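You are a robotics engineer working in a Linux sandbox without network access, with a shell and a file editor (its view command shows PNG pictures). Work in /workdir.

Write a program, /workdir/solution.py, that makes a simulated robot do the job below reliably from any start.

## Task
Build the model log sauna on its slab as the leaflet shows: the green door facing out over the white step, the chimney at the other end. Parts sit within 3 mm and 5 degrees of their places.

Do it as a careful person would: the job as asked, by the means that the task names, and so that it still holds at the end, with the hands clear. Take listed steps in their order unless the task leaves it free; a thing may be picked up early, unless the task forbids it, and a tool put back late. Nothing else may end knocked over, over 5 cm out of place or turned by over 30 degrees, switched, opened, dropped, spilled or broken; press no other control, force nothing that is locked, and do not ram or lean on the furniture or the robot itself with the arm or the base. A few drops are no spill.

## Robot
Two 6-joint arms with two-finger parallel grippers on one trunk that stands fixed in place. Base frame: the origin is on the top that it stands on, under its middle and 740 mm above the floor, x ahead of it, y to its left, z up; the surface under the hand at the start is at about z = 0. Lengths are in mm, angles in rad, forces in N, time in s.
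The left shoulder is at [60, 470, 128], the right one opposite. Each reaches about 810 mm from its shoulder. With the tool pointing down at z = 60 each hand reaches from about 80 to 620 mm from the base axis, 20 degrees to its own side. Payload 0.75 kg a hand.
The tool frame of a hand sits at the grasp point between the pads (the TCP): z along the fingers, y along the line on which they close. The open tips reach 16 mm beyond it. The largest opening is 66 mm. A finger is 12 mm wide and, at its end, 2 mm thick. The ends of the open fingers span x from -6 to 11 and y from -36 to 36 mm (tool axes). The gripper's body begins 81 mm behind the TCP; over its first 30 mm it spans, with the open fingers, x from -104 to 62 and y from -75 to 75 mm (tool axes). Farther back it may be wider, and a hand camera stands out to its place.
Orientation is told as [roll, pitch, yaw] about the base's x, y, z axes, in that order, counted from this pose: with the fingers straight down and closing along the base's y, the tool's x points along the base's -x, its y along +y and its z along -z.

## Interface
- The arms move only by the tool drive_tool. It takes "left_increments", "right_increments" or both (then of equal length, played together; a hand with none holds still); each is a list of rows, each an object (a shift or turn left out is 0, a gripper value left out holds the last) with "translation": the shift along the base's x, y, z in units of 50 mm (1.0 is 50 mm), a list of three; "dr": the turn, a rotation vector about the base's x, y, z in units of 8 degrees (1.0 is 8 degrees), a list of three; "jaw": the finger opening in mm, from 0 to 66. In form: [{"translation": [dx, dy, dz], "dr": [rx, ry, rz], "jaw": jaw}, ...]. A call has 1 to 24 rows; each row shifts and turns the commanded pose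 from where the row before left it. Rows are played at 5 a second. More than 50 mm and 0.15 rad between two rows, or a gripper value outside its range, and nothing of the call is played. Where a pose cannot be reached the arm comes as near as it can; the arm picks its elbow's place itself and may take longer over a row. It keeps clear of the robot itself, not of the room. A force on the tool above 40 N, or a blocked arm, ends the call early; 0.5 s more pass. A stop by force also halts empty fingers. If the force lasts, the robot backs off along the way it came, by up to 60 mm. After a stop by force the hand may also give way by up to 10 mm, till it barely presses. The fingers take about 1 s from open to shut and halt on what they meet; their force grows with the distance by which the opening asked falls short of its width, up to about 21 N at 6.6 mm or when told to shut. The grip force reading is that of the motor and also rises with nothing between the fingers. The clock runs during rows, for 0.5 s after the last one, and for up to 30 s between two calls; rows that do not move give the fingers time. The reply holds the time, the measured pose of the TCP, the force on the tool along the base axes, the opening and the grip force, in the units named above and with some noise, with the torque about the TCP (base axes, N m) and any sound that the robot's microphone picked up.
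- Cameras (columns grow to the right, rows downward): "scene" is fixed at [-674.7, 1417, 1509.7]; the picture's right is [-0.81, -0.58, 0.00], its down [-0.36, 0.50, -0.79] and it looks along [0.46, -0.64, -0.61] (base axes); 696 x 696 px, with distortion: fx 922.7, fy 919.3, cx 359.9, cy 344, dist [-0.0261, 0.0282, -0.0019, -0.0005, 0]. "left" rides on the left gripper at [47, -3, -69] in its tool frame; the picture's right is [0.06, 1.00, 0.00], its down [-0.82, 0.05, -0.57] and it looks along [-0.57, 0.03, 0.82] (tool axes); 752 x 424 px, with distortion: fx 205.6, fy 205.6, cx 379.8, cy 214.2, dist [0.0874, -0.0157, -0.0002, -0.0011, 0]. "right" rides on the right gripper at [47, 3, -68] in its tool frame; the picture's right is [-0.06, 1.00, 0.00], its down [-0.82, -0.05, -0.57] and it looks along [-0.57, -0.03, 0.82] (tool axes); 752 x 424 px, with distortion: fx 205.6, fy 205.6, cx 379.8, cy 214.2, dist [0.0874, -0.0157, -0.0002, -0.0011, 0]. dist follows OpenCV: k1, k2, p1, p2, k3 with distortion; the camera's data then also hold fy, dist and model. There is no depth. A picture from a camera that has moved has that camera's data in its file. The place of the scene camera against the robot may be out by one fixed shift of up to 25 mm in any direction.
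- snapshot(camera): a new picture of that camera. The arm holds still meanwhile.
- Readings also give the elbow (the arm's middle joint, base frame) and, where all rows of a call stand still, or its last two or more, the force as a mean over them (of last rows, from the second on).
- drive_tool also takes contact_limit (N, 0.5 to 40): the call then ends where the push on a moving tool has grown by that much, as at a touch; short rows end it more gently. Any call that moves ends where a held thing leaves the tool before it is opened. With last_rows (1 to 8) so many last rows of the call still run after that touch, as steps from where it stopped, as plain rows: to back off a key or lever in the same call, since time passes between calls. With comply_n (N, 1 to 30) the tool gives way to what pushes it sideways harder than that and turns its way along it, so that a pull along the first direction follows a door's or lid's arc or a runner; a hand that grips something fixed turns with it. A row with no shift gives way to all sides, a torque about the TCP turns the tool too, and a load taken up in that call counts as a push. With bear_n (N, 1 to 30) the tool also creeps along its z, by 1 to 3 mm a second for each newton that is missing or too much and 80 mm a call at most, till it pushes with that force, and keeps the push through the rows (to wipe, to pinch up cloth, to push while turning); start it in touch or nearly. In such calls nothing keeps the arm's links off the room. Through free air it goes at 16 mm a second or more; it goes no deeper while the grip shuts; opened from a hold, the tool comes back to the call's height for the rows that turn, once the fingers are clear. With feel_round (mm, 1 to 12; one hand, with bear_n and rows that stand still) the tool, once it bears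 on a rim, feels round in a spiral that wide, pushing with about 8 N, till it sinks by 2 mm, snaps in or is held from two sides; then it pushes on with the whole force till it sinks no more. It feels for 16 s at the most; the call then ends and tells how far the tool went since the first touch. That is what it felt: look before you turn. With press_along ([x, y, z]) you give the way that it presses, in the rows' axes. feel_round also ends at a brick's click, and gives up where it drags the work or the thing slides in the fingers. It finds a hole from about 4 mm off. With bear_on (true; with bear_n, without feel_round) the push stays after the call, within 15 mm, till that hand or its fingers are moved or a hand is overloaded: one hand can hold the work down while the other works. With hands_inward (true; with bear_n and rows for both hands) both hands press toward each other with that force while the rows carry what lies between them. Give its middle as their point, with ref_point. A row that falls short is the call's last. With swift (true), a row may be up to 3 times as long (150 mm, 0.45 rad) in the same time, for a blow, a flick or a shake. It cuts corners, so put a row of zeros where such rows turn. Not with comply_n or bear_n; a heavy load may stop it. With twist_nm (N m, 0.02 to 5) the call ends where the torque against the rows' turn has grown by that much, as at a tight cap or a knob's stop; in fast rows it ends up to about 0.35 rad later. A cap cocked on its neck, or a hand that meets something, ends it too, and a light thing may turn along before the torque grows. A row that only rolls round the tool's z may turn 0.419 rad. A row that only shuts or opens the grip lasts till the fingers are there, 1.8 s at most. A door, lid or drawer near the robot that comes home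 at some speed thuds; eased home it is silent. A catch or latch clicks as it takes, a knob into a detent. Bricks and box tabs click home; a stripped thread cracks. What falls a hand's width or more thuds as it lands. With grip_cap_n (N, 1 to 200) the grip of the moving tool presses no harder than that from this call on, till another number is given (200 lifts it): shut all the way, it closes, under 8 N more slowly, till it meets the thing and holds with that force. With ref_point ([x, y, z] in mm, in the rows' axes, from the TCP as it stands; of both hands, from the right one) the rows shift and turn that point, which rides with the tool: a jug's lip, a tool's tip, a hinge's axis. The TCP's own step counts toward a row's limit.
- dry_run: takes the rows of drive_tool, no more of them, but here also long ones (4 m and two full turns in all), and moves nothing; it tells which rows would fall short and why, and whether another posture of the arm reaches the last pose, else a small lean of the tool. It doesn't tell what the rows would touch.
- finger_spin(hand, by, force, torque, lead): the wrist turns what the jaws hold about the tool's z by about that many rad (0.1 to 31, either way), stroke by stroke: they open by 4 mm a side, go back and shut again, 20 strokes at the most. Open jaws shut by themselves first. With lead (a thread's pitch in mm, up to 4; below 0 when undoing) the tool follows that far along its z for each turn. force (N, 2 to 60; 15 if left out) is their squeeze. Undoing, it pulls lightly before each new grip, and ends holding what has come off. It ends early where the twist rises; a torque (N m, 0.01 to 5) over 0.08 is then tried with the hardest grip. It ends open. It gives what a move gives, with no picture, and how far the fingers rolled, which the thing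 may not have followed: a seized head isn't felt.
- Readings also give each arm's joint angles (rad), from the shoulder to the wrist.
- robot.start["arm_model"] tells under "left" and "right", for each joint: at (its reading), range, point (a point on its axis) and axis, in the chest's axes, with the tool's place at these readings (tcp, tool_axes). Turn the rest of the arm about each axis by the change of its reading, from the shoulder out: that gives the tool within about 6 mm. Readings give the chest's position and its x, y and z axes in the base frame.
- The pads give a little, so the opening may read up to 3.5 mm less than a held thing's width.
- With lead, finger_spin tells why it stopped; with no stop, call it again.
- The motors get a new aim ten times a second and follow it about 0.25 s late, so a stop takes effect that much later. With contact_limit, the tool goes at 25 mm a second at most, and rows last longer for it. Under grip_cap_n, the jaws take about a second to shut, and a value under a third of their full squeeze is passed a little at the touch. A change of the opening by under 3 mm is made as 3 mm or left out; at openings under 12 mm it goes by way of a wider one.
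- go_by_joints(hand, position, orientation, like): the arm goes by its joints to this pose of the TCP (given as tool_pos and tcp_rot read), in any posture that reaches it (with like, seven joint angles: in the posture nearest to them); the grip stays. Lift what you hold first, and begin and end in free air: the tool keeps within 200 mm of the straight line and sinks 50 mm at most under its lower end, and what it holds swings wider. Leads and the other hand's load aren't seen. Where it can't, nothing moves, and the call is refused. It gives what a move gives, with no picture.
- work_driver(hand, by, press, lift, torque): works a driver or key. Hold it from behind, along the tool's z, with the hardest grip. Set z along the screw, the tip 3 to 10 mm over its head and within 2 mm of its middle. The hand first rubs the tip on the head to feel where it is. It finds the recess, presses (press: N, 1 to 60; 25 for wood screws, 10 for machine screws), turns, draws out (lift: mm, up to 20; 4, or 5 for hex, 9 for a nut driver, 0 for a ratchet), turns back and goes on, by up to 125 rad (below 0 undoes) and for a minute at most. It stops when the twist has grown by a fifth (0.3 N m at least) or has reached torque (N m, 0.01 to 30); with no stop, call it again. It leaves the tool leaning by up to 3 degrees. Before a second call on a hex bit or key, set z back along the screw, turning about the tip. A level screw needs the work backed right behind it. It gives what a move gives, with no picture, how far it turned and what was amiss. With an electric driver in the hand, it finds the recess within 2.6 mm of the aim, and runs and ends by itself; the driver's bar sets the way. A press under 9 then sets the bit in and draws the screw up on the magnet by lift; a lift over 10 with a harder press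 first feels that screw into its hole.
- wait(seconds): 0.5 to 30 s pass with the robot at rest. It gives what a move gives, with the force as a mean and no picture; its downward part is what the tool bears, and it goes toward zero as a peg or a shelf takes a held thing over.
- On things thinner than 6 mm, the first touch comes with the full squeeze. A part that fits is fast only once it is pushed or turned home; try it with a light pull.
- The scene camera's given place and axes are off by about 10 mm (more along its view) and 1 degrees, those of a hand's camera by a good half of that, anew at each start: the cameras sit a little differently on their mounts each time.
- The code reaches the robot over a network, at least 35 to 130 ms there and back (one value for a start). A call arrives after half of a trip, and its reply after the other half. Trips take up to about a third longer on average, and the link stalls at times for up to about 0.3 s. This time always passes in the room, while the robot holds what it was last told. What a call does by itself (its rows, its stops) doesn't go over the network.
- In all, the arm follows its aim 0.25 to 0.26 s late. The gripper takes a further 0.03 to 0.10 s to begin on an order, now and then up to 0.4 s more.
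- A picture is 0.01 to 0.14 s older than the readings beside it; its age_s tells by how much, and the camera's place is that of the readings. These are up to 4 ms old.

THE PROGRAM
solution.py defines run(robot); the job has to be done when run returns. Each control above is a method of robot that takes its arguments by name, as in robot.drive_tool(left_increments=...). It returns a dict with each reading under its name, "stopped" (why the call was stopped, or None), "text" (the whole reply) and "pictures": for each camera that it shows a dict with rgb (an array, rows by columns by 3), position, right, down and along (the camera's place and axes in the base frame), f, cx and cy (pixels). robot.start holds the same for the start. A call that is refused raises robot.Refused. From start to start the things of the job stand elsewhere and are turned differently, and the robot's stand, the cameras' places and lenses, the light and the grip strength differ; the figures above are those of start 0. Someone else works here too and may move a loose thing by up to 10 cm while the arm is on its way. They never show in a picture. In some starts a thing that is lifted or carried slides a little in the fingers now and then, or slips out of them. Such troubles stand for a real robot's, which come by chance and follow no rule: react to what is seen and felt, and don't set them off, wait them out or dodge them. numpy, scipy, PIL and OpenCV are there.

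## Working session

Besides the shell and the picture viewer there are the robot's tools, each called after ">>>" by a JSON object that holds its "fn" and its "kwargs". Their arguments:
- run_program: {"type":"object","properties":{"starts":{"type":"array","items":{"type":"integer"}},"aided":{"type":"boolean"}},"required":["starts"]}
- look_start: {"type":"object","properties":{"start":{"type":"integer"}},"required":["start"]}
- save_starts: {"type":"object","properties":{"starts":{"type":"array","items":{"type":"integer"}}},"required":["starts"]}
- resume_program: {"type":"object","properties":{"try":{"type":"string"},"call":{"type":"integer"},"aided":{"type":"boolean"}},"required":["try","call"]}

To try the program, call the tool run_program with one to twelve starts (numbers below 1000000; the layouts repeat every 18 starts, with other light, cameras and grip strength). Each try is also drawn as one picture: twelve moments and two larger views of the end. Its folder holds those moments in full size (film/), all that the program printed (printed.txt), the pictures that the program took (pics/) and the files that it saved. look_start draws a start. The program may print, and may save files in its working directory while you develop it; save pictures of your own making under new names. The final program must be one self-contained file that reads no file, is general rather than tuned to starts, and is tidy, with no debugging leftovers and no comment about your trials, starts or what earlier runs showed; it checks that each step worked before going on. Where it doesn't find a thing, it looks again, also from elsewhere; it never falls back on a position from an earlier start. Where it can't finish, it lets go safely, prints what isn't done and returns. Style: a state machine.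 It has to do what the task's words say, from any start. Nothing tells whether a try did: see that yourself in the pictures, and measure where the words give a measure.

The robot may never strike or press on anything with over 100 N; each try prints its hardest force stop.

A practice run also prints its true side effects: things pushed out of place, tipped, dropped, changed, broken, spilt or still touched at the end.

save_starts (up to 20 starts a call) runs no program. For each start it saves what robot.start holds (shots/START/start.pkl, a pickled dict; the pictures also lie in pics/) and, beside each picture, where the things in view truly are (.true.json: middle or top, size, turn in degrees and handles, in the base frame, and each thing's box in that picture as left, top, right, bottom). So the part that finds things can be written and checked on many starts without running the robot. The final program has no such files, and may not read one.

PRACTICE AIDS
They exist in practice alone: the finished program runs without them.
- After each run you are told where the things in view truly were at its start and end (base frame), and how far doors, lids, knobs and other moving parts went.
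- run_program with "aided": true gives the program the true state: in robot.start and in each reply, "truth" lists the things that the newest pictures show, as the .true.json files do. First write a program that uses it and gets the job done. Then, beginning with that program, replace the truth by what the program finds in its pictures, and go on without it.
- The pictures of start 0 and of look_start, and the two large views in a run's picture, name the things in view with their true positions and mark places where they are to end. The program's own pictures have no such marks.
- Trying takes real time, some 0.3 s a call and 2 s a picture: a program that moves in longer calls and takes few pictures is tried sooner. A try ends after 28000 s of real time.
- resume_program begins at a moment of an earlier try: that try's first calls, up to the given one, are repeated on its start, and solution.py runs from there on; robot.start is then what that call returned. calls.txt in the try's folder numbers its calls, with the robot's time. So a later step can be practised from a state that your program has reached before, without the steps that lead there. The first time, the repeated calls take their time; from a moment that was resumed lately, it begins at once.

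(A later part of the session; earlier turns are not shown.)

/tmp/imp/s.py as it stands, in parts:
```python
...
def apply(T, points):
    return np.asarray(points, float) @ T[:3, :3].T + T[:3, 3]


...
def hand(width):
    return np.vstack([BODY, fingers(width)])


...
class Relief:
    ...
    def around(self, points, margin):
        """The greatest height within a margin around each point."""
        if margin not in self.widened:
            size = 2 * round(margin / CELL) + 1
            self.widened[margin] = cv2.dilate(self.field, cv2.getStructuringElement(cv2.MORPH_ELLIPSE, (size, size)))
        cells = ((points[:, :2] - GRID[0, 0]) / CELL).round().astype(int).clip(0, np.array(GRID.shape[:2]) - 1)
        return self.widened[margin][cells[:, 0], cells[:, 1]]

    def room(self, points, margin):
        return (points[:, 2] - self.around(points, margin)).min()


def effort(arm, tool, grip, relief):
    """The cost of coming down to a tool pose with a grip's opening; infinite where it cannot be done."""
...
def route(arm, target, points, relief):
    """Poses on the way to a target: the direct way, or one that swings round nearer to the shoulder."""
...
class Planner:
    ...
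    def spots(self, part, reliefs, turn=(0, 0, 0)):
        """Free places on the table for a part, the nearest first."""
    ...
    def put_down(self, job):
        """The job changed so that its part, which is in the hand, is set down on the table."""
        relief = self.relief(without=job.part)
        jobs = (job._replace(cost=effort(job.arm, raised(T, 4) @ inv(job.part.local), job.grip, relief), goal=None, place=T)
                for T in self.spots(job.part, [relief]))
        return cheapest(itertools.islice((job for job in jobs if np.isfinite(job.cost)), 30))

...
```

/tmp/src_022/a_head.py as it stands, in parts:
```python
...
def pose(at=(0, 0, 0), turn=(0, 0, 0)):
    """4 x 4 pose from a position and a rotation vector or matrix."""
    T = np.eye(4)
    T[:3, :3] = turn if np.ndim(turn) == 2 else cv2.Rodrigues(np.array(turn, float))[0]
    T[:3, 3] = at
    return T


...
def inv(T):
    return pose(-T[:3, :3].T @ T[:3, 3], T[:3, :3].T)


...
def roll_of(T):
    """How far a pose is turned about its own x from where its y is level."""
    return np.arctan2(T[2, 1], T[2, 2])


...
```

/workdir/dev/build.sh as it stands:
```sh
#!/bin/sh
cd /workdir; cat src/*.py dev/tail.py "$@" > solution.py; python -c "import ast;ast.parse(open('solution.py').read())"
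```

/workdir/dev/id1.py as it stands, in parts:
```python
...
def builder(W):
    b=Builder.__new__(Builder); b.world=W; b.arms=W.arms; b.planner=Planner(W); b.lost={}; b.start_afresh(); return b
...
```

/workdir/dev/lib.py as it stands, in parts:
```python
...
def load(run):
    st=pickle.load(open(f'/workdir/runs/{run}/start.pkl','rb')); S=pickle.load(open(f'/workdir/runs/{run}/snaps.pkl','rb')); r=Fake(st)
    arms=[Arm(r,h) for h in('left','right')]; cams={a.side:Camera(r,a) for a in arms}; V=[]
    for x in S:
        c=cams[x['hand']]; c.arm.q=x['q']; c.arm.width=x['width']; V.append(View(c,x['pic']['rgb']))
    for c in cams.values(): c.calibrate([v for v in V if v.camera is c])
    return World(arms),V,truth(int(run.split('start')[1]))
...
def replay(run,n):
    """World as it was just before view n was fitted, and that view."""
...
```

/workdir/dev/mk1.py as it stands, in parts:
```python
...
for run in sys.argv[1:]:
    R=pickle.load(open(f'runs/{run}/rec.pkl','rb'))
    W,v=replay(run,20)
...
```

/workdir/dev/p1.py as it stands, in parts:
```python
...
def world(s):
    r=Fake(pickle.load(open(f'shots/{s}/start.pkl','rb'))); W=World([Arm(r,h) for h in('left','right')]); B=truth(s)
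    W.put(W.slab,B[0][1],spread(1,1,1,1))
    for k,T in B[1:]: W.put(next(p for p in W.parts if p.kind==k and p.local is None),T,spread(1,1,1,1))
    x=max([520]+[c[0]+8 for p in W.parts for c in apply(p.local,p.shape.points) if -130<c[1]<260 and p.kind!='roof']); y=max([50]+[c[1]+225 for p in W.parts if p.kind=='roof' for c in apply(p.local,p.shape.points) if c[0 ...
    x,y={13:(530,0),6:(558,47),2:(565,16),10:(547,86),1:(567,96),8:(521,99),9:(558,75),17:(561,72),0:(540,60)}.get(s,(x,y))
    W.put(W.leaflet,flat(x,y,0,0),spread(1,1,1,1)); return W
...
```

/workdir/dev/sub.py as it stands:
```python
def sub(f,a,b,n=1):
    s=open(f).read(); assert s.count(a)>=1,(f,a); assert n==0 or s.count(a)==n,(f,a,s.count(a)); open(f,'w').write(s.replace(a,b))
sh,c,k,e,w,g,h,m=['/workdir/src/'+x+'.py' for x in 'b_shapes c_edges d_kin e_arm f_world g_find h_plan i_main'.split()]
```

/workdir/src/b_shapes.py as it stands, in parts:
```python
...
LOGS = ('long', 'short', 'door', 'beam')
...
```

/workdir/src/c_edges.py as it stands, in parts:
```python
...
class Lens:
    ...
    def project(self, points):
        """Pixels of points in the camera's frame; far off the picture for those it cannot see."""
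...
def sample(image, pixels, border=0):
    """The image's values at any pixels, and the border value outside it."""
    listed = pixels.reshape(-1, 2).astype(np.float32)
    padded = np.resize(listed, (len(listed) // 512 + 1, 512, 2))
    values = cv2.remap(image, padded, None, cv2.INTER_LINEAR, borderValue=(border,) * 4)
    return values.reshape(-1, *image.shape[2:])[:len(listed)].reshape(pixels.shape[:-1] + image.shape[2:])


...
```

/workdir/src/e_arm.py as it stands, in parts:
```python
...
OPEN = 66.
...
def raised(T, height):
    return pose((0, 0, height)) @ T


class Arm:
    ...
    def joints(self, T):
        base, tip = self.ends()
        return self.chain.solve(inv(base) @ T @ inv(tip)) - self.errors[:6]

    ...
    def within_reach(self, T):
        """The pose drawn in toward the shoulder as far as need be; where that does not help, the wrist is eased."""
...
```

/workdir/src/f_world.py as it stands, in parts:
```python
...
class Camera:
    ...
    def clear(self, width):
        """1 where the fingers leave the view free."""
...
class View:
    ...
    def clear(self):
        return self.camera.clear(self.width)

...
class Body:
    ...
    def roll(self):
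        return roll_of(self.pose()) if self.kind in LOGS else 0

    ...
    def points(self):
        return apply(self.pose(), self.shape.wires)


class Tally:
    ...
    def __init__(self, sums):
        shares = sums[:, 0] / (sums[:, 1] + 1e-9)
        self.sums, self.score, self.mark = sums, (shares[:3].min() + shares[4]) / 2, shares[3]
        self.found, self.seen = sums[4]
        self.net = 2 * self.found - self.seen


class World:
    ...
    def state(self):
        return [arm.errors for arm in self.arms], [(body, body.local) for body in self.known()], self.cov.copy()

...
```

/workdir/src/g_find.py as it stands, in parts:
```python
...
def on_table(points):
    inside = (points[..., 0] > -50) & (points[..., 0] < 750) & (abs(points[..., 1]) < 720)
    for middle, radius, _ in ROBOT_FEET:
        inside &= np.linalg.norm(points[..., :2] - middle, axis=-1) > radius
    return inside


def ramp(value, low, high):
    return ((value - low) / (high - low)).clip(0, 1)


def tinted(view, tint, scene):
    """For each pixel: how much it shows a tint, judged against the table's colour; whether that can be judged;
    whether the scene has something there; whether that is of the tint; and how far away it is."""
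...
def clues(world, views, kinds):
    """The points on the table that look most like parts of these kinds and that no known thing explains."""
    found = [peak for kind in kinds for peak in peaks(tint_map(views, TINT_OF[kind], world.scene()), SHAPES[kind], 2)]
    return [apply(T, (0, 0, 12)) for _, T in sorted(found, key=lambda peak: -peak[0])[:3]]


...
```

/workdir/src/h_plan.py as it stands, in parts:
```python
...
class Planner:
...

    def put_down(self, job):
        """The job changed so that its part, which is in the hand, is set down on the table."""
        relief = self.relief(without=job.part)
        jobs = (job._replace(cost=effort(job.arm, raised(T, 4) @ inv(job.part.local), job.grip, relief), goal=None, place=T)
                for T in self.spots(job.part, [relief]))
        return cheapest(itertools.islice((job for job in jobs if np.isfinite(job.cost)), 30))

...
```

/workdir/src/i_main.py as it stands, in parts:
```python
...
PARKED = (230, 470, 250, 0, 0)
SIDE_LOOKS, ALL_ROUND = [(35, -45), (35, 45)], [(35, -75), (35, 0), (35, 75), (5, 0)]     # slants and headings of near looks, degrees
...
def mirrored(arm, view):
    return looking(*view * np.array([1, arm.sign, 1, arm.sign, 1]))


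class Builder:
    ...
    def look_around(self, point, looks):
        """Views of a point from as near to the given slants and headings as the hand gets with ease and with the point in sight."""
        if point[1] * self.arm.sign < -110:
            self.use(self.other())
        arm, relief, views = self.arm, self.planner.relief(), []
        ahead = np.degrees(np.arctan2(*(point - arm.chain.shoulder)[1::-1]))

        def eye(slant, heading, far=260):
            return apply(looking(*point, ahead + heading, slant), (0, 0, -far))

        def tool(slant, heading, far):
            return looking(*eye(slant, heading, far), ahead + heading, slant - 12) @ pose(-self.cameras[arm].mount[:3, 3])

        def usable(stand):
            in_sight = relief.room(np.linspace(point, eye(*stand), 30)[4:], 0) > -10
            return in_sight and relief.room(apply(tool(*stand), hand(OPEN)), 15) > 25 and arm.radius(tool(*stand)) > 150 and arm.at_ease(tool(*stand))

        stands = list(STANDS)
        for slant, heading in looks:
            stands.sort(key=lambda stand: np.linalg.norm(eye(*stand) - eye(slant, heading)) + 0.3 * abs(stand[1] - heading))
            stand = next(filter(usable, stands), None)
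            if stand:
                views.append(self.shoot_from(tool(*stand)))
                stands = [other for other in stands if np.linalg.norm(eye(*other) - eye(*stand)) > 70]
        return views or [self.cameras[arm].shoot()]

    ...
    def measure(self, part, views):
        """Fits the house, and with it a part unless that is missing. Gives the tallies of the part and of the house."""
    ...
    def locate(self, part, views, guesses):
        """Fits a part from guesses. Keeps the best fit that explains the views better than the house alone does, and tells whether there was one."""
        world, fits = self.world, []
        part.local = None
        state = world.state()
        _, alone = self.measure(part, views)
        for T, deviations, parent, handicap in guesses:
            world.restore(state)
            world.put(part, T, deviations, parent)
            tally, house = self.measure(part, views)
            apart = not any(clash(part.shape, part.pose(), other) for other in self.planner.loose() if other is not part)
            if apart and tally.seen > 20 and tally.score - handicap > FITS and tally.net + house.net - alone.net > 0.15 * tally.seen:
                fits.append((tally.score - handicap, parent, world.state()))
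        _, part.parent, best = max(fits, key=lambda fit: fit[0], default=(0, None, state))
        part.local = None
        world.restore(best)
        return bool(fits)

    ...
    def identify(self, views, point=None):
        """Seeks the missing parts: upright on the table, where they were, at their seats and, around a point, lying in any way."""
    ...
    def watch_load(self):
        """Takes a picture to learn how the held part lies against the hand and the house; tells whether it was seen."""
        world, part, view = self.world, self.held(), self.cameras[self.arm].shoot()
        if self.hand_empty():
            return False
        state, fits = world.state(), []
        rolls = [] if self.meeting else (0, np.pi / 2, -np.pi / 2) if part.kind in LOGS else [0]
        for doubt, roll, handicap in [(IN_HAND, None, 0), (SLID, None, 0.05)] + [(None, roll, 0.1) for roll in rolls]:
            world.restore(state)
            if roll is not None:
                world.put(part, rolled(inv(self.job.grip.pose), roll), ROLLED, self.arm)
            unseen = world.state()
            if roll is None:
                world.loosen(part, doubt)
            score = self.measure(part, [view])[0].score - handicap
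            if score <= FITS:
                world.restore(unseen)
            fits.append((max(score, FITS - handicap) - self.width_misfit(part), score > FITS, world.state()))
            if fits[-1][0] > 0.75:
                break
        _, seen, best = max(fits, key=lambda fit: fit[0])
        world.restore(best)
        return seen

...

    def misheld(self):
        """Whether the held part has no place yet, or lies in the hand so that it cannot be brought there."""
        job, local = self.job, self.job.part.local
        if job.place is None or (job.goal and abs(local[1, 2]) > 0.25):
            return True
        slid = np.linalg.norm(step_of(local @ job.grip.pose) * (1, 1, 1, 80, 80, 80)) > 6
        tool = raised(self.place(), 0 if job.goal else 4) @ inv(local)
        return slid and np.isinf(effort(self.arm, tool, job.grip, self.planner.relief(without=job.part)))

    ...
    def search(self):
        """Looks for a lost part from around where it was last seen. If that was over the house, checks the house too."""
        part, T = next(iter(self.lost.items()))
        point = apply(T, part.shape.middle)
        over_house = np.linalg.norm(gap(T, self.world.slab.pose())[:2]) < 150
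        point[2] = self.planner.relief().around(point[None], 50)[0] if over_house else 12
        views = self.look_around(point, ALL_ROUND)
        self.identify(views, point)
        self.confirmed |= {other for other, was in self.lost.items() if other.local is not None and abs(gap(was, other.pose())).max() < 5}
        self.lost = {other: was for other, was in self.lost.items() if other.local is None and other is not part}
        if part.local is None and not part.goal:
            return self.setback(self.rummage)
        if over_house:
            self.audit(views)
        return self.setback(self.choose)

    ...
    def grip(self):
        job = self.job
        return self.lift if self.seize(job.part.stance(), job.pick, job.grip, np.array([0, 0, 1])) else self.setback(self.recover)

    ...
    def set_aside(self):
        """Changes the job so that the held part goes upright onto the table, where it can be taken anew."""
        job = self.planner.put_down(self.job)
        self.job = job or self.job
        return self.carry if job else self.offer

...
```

```bash
cd /workdir; export OMP_NUM_THREADS=1 OPENBLAS_NUM_THREADS=1; python - <<'E'
exec(open('dev/sub.py').read())
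sub(w,"""        self.sums, self.score, self.mark = sums, (shares[:3].min() + shares[4]) / 2, shares[3]
""","""        unmarked = ramp(sums[3, 1], 6, 14) * ramp(shares[3], 0.25, 0.08)
        self.sums, self.score, self.mark = sums, (shares[:3].min() + shares[4]) / 2 - 0.35 * unmarked, shares[3]
""")
sub(g,"""def ramp(value, low, high):
    return ((value - low) / (high - low)).clip(0, 1)


""","")
sub('/workdir/src/a_head.py',"""1e-12)
""","""1e-12)


def ramp(value, low, high):
    return np.clip((value - low) / (high - low), 0, 1)
""")
sub(h,'''    def put_down(self, job):
        """The job changed so that its part, which is in the hand, is set down on the table."""
        relief = self.relief(without=job.part)
        jobs = (job._replace(cost=effort(job.arm, raised(T, 4) @ inv(job.part.local), job.grip, relief), goal=None, place=T)
                for T in self.spots(job.part, [relief]))''','''    def put_down(self, job, roll):
        """The job changed so that its part, which is in the hand, is set down on the table at a roll."""
        relief = self.relief(without=job.part)
        jobs = (job._replace(cost=effort(job.arm, raised(T, 4) @ inv(job.part.local), job.grip, relief), goal=None, place=T)
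                for T in self.spots(job.part, [relief], (roll, 0, 0)))''')
sub(m,'''        """Changes the job so that the held part goes upright onto the table, where it can be taken anew."""
        job = self.planner.put_down(self.job)
''','''        """Changes the job so that the held part goes onto the table, where it can be taken anew: upright, unless it is held askew."""
        job = self.planner.put_down(self.job, roll_of(self.job.grip.pose @ self.job.part.local) if self.askew() else 0)
''')
sub(m,'''    def misheld(self):
''','''    def askew(self):
        """Whether a log is caught across its corners: it then holds the fingers wider apart than it is high."""
        return self.job.part.kind in LOGS and self.arm.width > np.ptp(self.job.part.shape.points[:, 2]) - 0.5

    def misheld(self):
''')
sub(m,"if job.place is None or (job.goal and abs(local[1, 2]) > 0.25):","if job.place is None or (job.goal and (abs(local[1, 2]) > 0.25 or self.askew())):")
sub(m,"rolls = [] if self.meeting else","rolls = [] if self.meeting or self.askew() else")
sub(m,'''        self.identify(views, point)
        self.confirmed |=''','''        self.identify(views, point)
        for lead in clues(self.world, views, [part.kind])[:2] if part.local is None else ():
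            if part.local is None:
                self.identify(self.look_around(lead, ALL_ROUND), lead)
        self.confirmed |=''')
sub(m,'''        state = world.state()
        _, alone = self.measure(part, views)
''','''        state, relief = world.state(), self.planner.relief()
        _, alone = self.measure(part, views)
''')
sub(m,'''            if apart and tally.seen > 20''','''            borne = relief.room(part.points(), 5) < 5 and on_table(part.pose()[:3, 3])
            if apart and borne and tally.seen > 20''')
E
grep -n "ramp" src/*.py | head -20; cat dev/id1.py | head -40
```

```text
src/a_head.py:68:def ramp(value, low, high):
src/f_world.py:112:        unmarked = ramp(sums[3, 1], 6, 14) * ramp(shares[3], 0.25, 0.08)
src/g_find.py:45:        lit = ramp(light, -0.5, -0.25) * view.clear() * ~covered + 1e-4
src/g_find.py:47:        value = ramp(light - ground, 0, 0.15) * ramp(abs(red), 0.1, 0.05) * ramp(yellow, -0.25, -0.18)
src/g_find.py:49:        grey, brick = ramp(yellow, -0.1, -0.2), ramp(cv2.morphologyEx(red, cv2.MORPH_CLOSE, np.ones((4, 4))), 0.24, 0.36)
src/g_find.py:51:                     wood=np.maximum(ramp(red, 0.04, 0.1), ramp(red, -0.1, -0.2)))[tint]
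src/g_find.py:75:    inside = ramp(beyond.max(-1), 0, -CELL)
src/g_find.py:76:    rims = [ramp(abs(beyond[..., k] - apart[k]), 5, 2.5) * (beyond[..., 1 - k] < 0) for k in (0, 1)]
"""identify() on recorded views: RUN first last"""
exec(open('dev/lib.py').read()); exec(open('src/i_main.py').read())
def builder(W):
    b=Builder.__new__(Builder); b.world=W; b.arms=W.arms; b.planner=Planner(W); b.lost={}; b.start_afresh(); return b
def show(p): return 'MISSING' if p.local is None else f"{apply(p.pose(),p.shape.middle)} x {p.pose()[:3,0]} z {p.pose()[:3,2]} roll {np.degrees(p.roll()):.0f} goal {bool(p.goal)}"
def spy(b):
    f=b.measure
    def g(part,views):
        T=None if part.local is None else part.pose(); o=f(part,views)
        if T is not None: print('   guess',apply(T,part.shape.middle),f'roll {np.degrees(roll_of(T)):.0f} -> {o[0].score:.2f}/{o[0].seen:.0f} net {o[0].net:.0f} house {o[1].net:.0f}',show(part))
        else: print('   alone',round(o[1].net))
        return o
    b.measure=g
if __name__=='__main__':
    run,a,z=sys.argv[1],int(sys.argv[2]),int(sys.argv[3]); W,v=replay(run,z); V=[W.view(k) for k in range(a,z+1)]; b=builder(W); spy(b)
    if len(sys.argv)>5: b.forget(W.parts[int(sys.argv[5])]); b.lost={}
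    miss=b.missing(); t=time.time(); pt=eval(sys.argv[4]); b.identify(V,None if pt is None else np.array(pt,float)); print(round(time.time()-t),'s')
    for p in miss: print(p.kind,show(p))
    if b.missing(): print(clues(W,V,{p.kind for p in b.missing()}))
```

```bash
cd /workdir; export OMP_NUM_THREADS=1 OPENBLAS_NUM_THREADS=1; cat > dev/la1.py <<'E'
exec(open('dev/id1.py').read().split("if __name__")[0])
run=sys.argv[1]; R=pickle.load(open(f'runs/{run}/rec.pkl','rb')); W,v=replay(run,int(sys.argv[2])); b=builder(W); b.cameras=dict(zip(W.arms,W.cams))
S=W.slab.pose()
pts=[apply(S,p) for p in((0,0,30),(55,8,78),(-55,8,78),(0,-62,66),(0,78,106),(0,8,126),(0,60,167))]+[np.array(p,float) for p in((90,0,12),(100,-90,12),(120,200,12),(60,300,12),(200,470,12),(0,200,12),(600,470,12),(650,0,12),(600,-600,12),(300,-620,12),(520,200,12))]
for first in (0,1):
  for p in pts[:7] if first else pts:
    b.arm=W.arms[first]
    for a in W.arms: a.q=a.joints(mirrored(a,PARKED))
    out=[]
    def shoot_from(T):
        a=b.arm; T=a.within_reach(T); path=route(a,T,hand(OPEN),b.planner.relief()); over=max(map(a.overreach,path)); q5=max(a.joints(X)[4] for X in path); q5m=min(a.joints(X)[4] for X in path)
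        a.q=a.joints(T); cam=b.cameras[a]; E=T@cam.mount; px=cam.lens.project(apply(inv(E),p)); d=E[:3,3]-p
        out.append(f"[{a.side[0]} n{len(path)} over{over:.0f} q5 {q5m:.1f}-{q5:.1f} px{px.round().astype(int).tolist()} clr{sample(cam.clear(66),px[None])[0]:.0f} d{np.linalg.norm(d):.0f} el{np.degrees(np.arcsin(d[2]/np.linalg.norm(d))):.0f} az{np.degrees(np.arctan2(d[1],d[0])):.0f}]"); return 1
    b.shoot_from=shoot_from; b.go=lambda *a,**k:None
    for c in W.cams: c.shoot=lambda:out.append('NONE')
    t=time.time(); b.look_around(p,SIDE_LOOKS if first else ALL_ROUND); print(p.round(),f'{time.time()-t:.1f}s',*out)
E
python dev/la1.py 019_start198 95
```

```text
[314.   8.  30.] 1.0s NONE
[321. -47.  78.] 3.5s [l n19 over0 q5 1.6-1.8 px[377, 124] clr1 d260 el65 az57] [l n15 over0 q5 1.4-1.6 px[377, 124] clr1 d320 el55 az132] [l n10 over0 q5 1.4-1.8 px[377, 124] clr1 d260 el55 az177] [l n31 over0 q5 1.8-1.8 px[377, 124] clr1 d220 el80 az177]
[322.  63.  78.] 2.8s [l n17 over0 q5 1.7-1.8 px[377, 124] clr1 d260 el55 az48] [l n17 over0 q5 1.2-1.8 px[377, 124] clr1 d260 el55 az123] [l n15 over0 q5 1.2-1.6 px[377, 124] clr1 d260 el55 az-177] [l n9 over0 q5 1.6-2.0 px[377, 124] clr1 d260 el85 az-162]
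[252.   9.  66.] 2.3s [l n19 over0 q5 1.5-1.8 px[377, 124] clr1 d400 el40 az143] [l n7 over0 q5 1.4-1.5 px[377, 124] clr1 d400 el25 az143] [l n6 over0 q5 1.4-1.6 px[377, 124] clr1 d400 el25 az158]
[392.   8. 106.] 2.8s [l n17 over0 q5 1.6-1.8 px[377, 124] clr1 d260 el40 az66] [l n15 over0 q5 1.4-1.7 px[377, 124] clr1 d260 el55 az126] [l n12 over0 q5 1.3-1.4 px[377, 124] clr1 d320 el40 az156] [l n13 over0 q5 1.3-1.6 px[377, 124] clr1 d220 el65 az66]
[322.   8. 126.] 2.7s [l n18 over0 q5 1.7-1.9 px[377, 124] clr1 d260 el55 az60] [l n13 over0 q5 1.4-1.9 px[377, 124] clr1 d260 el55 az120] [l n15 over0 q5 1.4-2.0 px[377, 124] clr1 d220 el55 az-165] [l n15 over0 q5 1.9-2.0 px[377, 124] clr1 d220 el70 az120]
[374.   8. 167.] 4.0s [l n17 over0 q5 1.7-1.9 px[377, 124] clr1 d260 el40 az64] [l n14 over0 q5 1.6-1.9 px[377, 124] clr1 d260 el55 az124] [l n14 over0 q5 1.6-1.8 px[377, 124] clr1 d260 el40 az-176] [l n20 over0 q5 1.7-1.9 px[377, 124] clr1 d220 el65 az64]
[90.  0. 12.] 5.2s [l n19 over0 q5 1.5-1.8 px[377, 124] clr1 d260 el55 az19] [l n23 over0 q5 1.1-1.6 px[377, 124] clr1 d320 el55 az94] [l n28 over0 q5 1.1-1.3 px[377, 124] clr1 d260 el25 az139] [l n24 over0 q5 1.2-1.4 px[377, 124] clr1 d260 el80 az34]
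[100. -90.  12.] 6.0s [l n22 over0 q5 1.6-1.8 px[377, 124] clr1 d260 el55 az19] [l n15 over0 q5 0.7-1.8 px[377, 124] clr1 d260 el40 az79] [l n33 over0 q5 0.7-1.6 px[377, 124] clr1 d260 el80 az34] [l n36 over0 q5 1.1-1.6 px[377, 124] clr1 d260 el55 az64]
[120. 200.  12.] 3.4s [l n20 over0 q5 1.5-1.8 px[377, 124] clr1 d260 el55 az28] [l n20 over0 q5 1.2-1.5 px[377, 124] clr1 d260 el55 az103] [l n21 over0 q5 1.2-1.5 px[377, 124] clr1 d260 el55 az178] [l n20 over0 q5 1.5-1.6 px[377, 124] clr1 d260 el85 az103]
[ 60. 300.  12.] 3.1s [l n23 over0 q5 1.6-1.8 px[377, 124] clr1 d260 el55 az15] [l n19 over0 q5 1.4-1.6 px[377, 124] clr1 d220 el70 az75] [l n26 over0 q5 1.4-1.6 px[377, 124] clr1 d260 el55 az165] [l n23 over0 q5 1.6-1.7 px[377, 124] clr1 d260 el85 az90]
[200. 470.  12.] 3.5s [l n24 over0 q5 1.7-1.8 px[377, 124] clr1 d260 el55 az90] [l n24 over0 q5 1.5-1.7 px[377, 124] clr1 d220 el85 az180] [l n25 over0 q5 1.5-1.7 px[377, 124] clr1 d260 el55 az-90] [l n25 over0 q5 1.7-1.8 px[377, 124] clr1 d260 el80 az0]
[  0. 200.  12.] 2.8s [l n20 over0 q5 1.5-1.8 px[377, 124] clr1 d260 el55 az2] [l n20 over0 q5 1.2-1.5 px[377, 124] clr1 d260 el55 az77] [l n21 over0 q5 1.2-1.5 px[377, 124] clr1 d260 el55 az152] [l n18 over0 q5 1.5-1.6 px[377, 124] clr1 d260 el85 az92]
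[600. 470.  12.] 2.4s [l n17 over0 q5 1.5-1.8 px[377, 124] clr1 d220 el55 az105] [l n17 over0 q5 1.0-1.6 px[377, 124] clr1 d260 el55 az180] [l n17 over0 q5 1.0-1.7 px[377, 124] clr1 d260 el55 az-105] [l n7 over0 q5 1.7-1.8 px[377, 124] clr1 d260 el85 az-75]
[650.   0.  12.] 0.9s NONE
[ 600. -600.   12.] 3.3s [r n17 over0 q5 1.5-1.7 px[381, 123] clr1 d260 el55 az91] [r n17 over0 q5 1.0-1.7 px[381, 123] clr1 d260 el55 az166] [r n25 over0 q5 1.0-1.7 px[381, 123] clr1 d220 el85 az-89] [r n21 over0 q5 1.5-1.7 px[381, 123] clr1 d260 el70 az151]
[ 300. -620.   12.] 3.1s [r n20 over0 q5 1.5-1.7 px[381, 123] clr1 d260 el55 az73] [r n21 over0 q5 1.1-1.5 px[381, 123] clr1 d260 el55 az148] [r n19 over0 q5 1.1-1.8 px[381, 123] clr1 d220 el85 az-92] [r n6 over0 q5 1.3-1.4 px[381, 123] clr1 d260 el80 az88]
[520. 200.  12.] 3.1s [l n17 over0 q5 1.6-1.8 px[377, 124] clr1 d260 el55 az75] [l n17 over0 q5 1.0-1.7 px[377, 124] clr1 d260 el55 az150] [l n17 over0 q5 1.0-1.7 px[377, 124] clr1 d260 el55 az-135] [l n7 over0 q5 1.7-1.9 px[377, 124] clr1 d260 el85 az-120]
[314.   8.  30.] 0.9s NONE
[321. -47.  78.] 2.0s [r n17 over0 q5 1.4-1.7 px[381, 123] clr1 d260 el55 az-167] [r n22 over0 q5 1.4-1.5 px[381, 123] clr1 d260 el55 az-77]
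[322.  63.  78.] 2.5s [r n20 over0 q5 1.6-1.7 px[381, 123] clr1 d320 el55 az-161] [r n19 over0 q5 1.7-1.8 px[381, 123] clr1 d320 el65 az-56]
[252.   9.  66.] 1.6s [r n23 over0 q5 1.4-1.7 px[381, 123] clr1 d400 el25 az-142]
[392.   8. 106.] 1.9s [r n18 over0 q5 1.1-1.7 px[381, 123] clr1 d260 el40 az-155] [r n20 over0 q5 1.1-1.7 px[381, 123] clr1 d260 el55 az-80]
[322.   8. 126.] 1.5s [r n19 over0 q5 1.6-1.7 px[381, 123] clr1 d260 el55 az-164] [r n20 over0 q5 1.6-1.7 px[381, 123] clr1 d260 el55 az-74]
[374.   8. 167.] 1.8s [r n19 over0 q5 1.6-1.8 px[381, 123] clr1 d220 el55 az-168] [r n16 over0 q5 1.7-1.8 px[381, 123] clr1 d260 el55 az-93]
```

```bash
cd /workdir; export OMP_NUM_THREADS=1 OPENBLAS_NUM_THREADS=1; python - <<'E'
exec(open('dev/sub.py').read())
sub(m,"""        ahead = np.degrees(np.arctan2(*(point - arm.chain.shoulder)[1::-1]))
""","""        ahead = np.degrees(np.arctan2(*(point - arm.chain.shoulder)[1::-1]))
        top = np.r_[point[:2], max(point[2], relief.around(point[None], 15)[0])]
""")
sub(m,"np.linspace(point, eye(*stand), 30)[4:], 0) > -10","np.linspace(top, eye(*stand), 30), 0) > -10")
E
python dev/la1.py 019_start198 95 | cut -c1-330 | sed -n '1,7p;14p;18,30p'; (timeout 560 python dev/p1.py 'range(9)' > /tmp/a.txt 2>&1 &); timeout 400 python dev/p1.py 'range(9,18)' > /tmp/b.txt 2>&1; sleep 20; cut -c1-250 /tmp/a.txt /tmp/b.txt
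```

```text
[314.   8.  30.] 3.0s [l n18 over0 q5 1.5-1.8 px[377, 124] clr1 d260 el55 az59] [l n15 over0 q5 1.1-1.5 px[377, 124] clr1 d260 el55 az119] [l n15 over0 q5 1.1-1.5 px[377, 124] clr1 d260 el55 az179] [l n9 over0 q5 1.5-1.9 px[377, 124] clr1 d260 el85 az-151]
[321. -47.  78.] 3.4s [l n20 over0 q5 1.6-1.8 px[377, 124] clr1 d220 el55 az57] [l n13 over0 q5 1.3-1.8 px[377, 124] clr1 d260 el55 az117] [l n14 over0 q5 1.3-1.8 px[377, 124] clr1 d260 el55 az177] [l n31 over0 q5 1.8-1.8 px[377, 124] clr1 d220 el80 az177]
[322.  63.  78.] 3.2s [l n17 over0 q5 1.7-1.8 px[377, 124] clr1 d260 el55 az48] [l n17 over0 q5 1.2-1.8 px[377, 124] clr1 d260 el55 az123] [l n17 over0 q5 1.2-1.8 px[377, 124] clr1 d260 el55 az-162] [l n7 over0 q5 1.8-2.0 px[377, 124] clr1 d260 el85 az-162]
[252.   9.  66.] 3.2s [l n18 over0 q5 1.6-1.8 px[377, 124] clr1 d260 el55 az38] [l n17 over0 q5 1.2-1.8 px[377, 124] clr1 d260 el55 az113] [l n17 over0 q5 1.2-1.6 px[377, 124] clr1 d220 el55 az-172] [l n10 over0 q5 1.6-2.0 px[377, 124] clr1 d220 el85 az158]
[392.   8. 106.] 3.2s [l n17 over0 q5 1.6-1.8 px[377, 124] clr1 d260 el40 az66] [l n15 over0 q5 1.4-1.7 px[377, 124] clr1 d260 el55 az126] [l n13 over0 q5 1.4-1.8 px[377, 124] clr1 d220 el55 az-174] [l n10 over0 q5 1.8-1.9 px[377, 124] clr1 d220 el80 az66]
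[322.   8. 126.] 2.8s [l n18 over0 q5 1.7-1.9 px[377, 124] clr1 d260 el55 az60] [l n13 over0 q5 1.4-1.9 px[377, 124] clr1 d260 el55 az120] [l n15 over0 q5 1.4-2.0 px[377, 124] clr1 d220 el55 az-165] [l n15 over0 q5 1.9-2.0 px[377, 124] clr1 d220 el70 az120]
[374.   8. 167.] 4.3s [l n17 over0 q5 1.7-1.9 px[377, 124] clr1 d260 el40 az64] [l n14 over0 q5 1.6-1.9 px[377, 124] clr1 d260 el55 az124] [l n14 over0 q5 1.6-1.8 px[377, 124] clr1 d260 el40 az-176] [l n20 over0 q5 1.7-1.9 px[377, 124] clr1 d220 el65 az64]
[600. 470.  12.] 3.4s [l n17 over0 q5 1.5-1.8 px[377, 124] clr1 d220 el55 az105] [l n17 over0 q5 1.0-1.6 px[377, 124] clr1 d260 el55 az180] [l n17 over0 q5 1.0-1.7 px[377, 124] clr1 d260 el55 az-105] [l n7 over0 q5 1.7-1.8 px[377, 124] clr1 d260 el85 az-75]
[520. 200.  12.] 3.1s [l n17 over0 q5 1.6-1.8 px[377, 124] clr1 d260 el55 az75] [l n17 over0 q5 1.0-1.7 px[377, 124] clr1 d260 el55 az150] [l n17 over0 q5 1.0-1.7 px[377, 124] clr1 d260 el55 az-135] [l n7 over0 q5 1.7-1.9 px[377, 124] clr1 d260 el85 az-120]
[314.   8.  30.] 1.9s [r n18 over0 q5 1.5-1.7 px[381, 123] clr1 d320 el55 az-163] [r n23 over0 q5 1.3-1.5 px[381, 123] clr1 d260 el55 az-73]
[321. -47.  78.] 1.7s [r n17 over0 q5 1.4-1.7 px[381, 123] clr1 d260 el55 az-167] [r n22 over0 q5 1.4-1.5 px[381, 123] clr1 d260 el55 az-77]
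[322.  63.  78.] 2.0s [r n20 over0 q5 1.5-1.7 px[381, 123] clr1 d260 el55 az-161] [r n20 over0 q5 1.6-1.6 px[381, 123] clr1 d260 el55 az-71]
[252.   9.  66.] 2.0s [r n19 over0 q5 1.3-1.7 px[381, 123] clr1 d220 el55 az-157] [r n22 over0 q5 1.3-1.4 px[381, 123] clr1 d260 el55 az-67]
[392.   8. 106.] 2.1s [r n19 over0 q5 1.5-1.7 px[381, 123] clr1 d260 el55 az-170] [r n20 over0 q5 1.6-1.7 px[381, 123] clr1 d260 el55 az-80]
[322.   8. 126.] 1.7s [r n19 over0 q5 1.6-1.7 px[381, 123] clr1 d260 el55 az-164] [r n20 over0 q5 1.6-1.7 px[381, 123] clr1 d260 el55 az-74]
[374.   8. 167.] 1.8s [r n19 over0 q5 1.6-1.8 px[381, 123] clr1 d220 el55 az-168] [r n16 over0 q5 1.7-1.8 px[381, 123] clr1 d260 el55 az-93]
{'long': 200, 'short': 164, 'door': 155, 'gable': 128, 'beam': 214, 'roof': 117, 'chimney': 100}
0 39 sh:r2.0(15,0) ch:l3.0(-22,0)
1 45 be:l2.9(-7,0) ro:r3.4(30,0)
2 89 do*:l4.7(38,31)[260. 159.] sh*:r5.5(-30,30)[140. 200.] be:l2.5(-22,0) ro:r3.7(7,0) ch:l3.1(30,0)
3 58 sh:r2.0(7,0) do*:l3.2(22,31)[ 139. -160.] ga:l2.1(22,15) be:l3.3(-30,0) ro:r2.3(-15,0) ch:l2.2(-38,0)
4 47 be*:l3.3(7,0)[140.  80.] sh:r4.0(22,30) ga:l2.3(30,0) be:r2.2(-22,15) ro:r2.0(15,0) ch:l2.3(30,0)
5 41 ga:l2.6(30,15) be:l2.1(22,15) ch:l2.6(38,0)
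6 50 sh:r2.9(22,15) do:l3.0(-15,8) sh:r3.8(30,15) do:l3.8(22,8) ro:r2.1(-15,0)
7 40 ch*:l3.5(7,0)[340. 320.] sh:r2.1(22,0) be:l3.3(-30,15) ro:r2.8(22,0) ch:l2.3(30,0)
{'long': 200, 'short': 164, 'door': 155, 'gable': 128, 'beam': 214, 'roof': 117, 'chimney': 100}
9 53 do:l2.0(7,8) sh:r2.6(22,15) ga:l2.3(30,0) be:l2.2(22,15) ro*:r6.0(-22,0,R7)[ 420. -440.] ch:l2.8(-30,0)
10 76 ch*:l2.7(22,0)[420. 280.] do:l2.1(-7,8) sh:r3.4(-15,15) lo*:r2.4(-15,0)[140. 120.] ro:r3.5(-30,0)
11 43 be:l2.3(-15,0)
12 55 ch*:r4.8(38,0)[ 460. -240.] sh:r2.8(-22,15) do*:l6.8(-45,72)[141. -80.] ga:l3.1(30,15) be:l2.4(22,15)
13 71 be*:l2.7(22,15)[ 140. -120.] do:l3.1(-15,1) sh*:r5.2(7,72)[ 340. -320.] lo*:l2.2(0,0)[180.  40.] ga:l3.5(38,15) ch:l4.1(-45,0)
14 42 sh:r2.2(22,0) do:l2.3(7,8) ro:r3.4(15,0) ch:l2.3(-30,0)
15 55 sh:r3.1(-22,15) do:l3.7(22,8) sh:r3.9(38,0) do:l4.1(30,8) ro*:r2.7(-7,0)[ 300. -280.]
```

```bash
cd /workdir; cut -c1-250 /tmp/a.txt /tmp/b.txt | grep -E '^(8|16|17) '; pkill -f p1.py; dev/build.sh; cd /tmp/imp && cp /workdir/solution.py s.py && python -c "import s" && echo ok; rm -rf /tmp/src_023; cp -r /workdir/src /tmp/src_023
```

```text
8 32 sh:r2.4(22,0) do:l3.6(-15,31) be:l2.3(-7,15)
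ok
```

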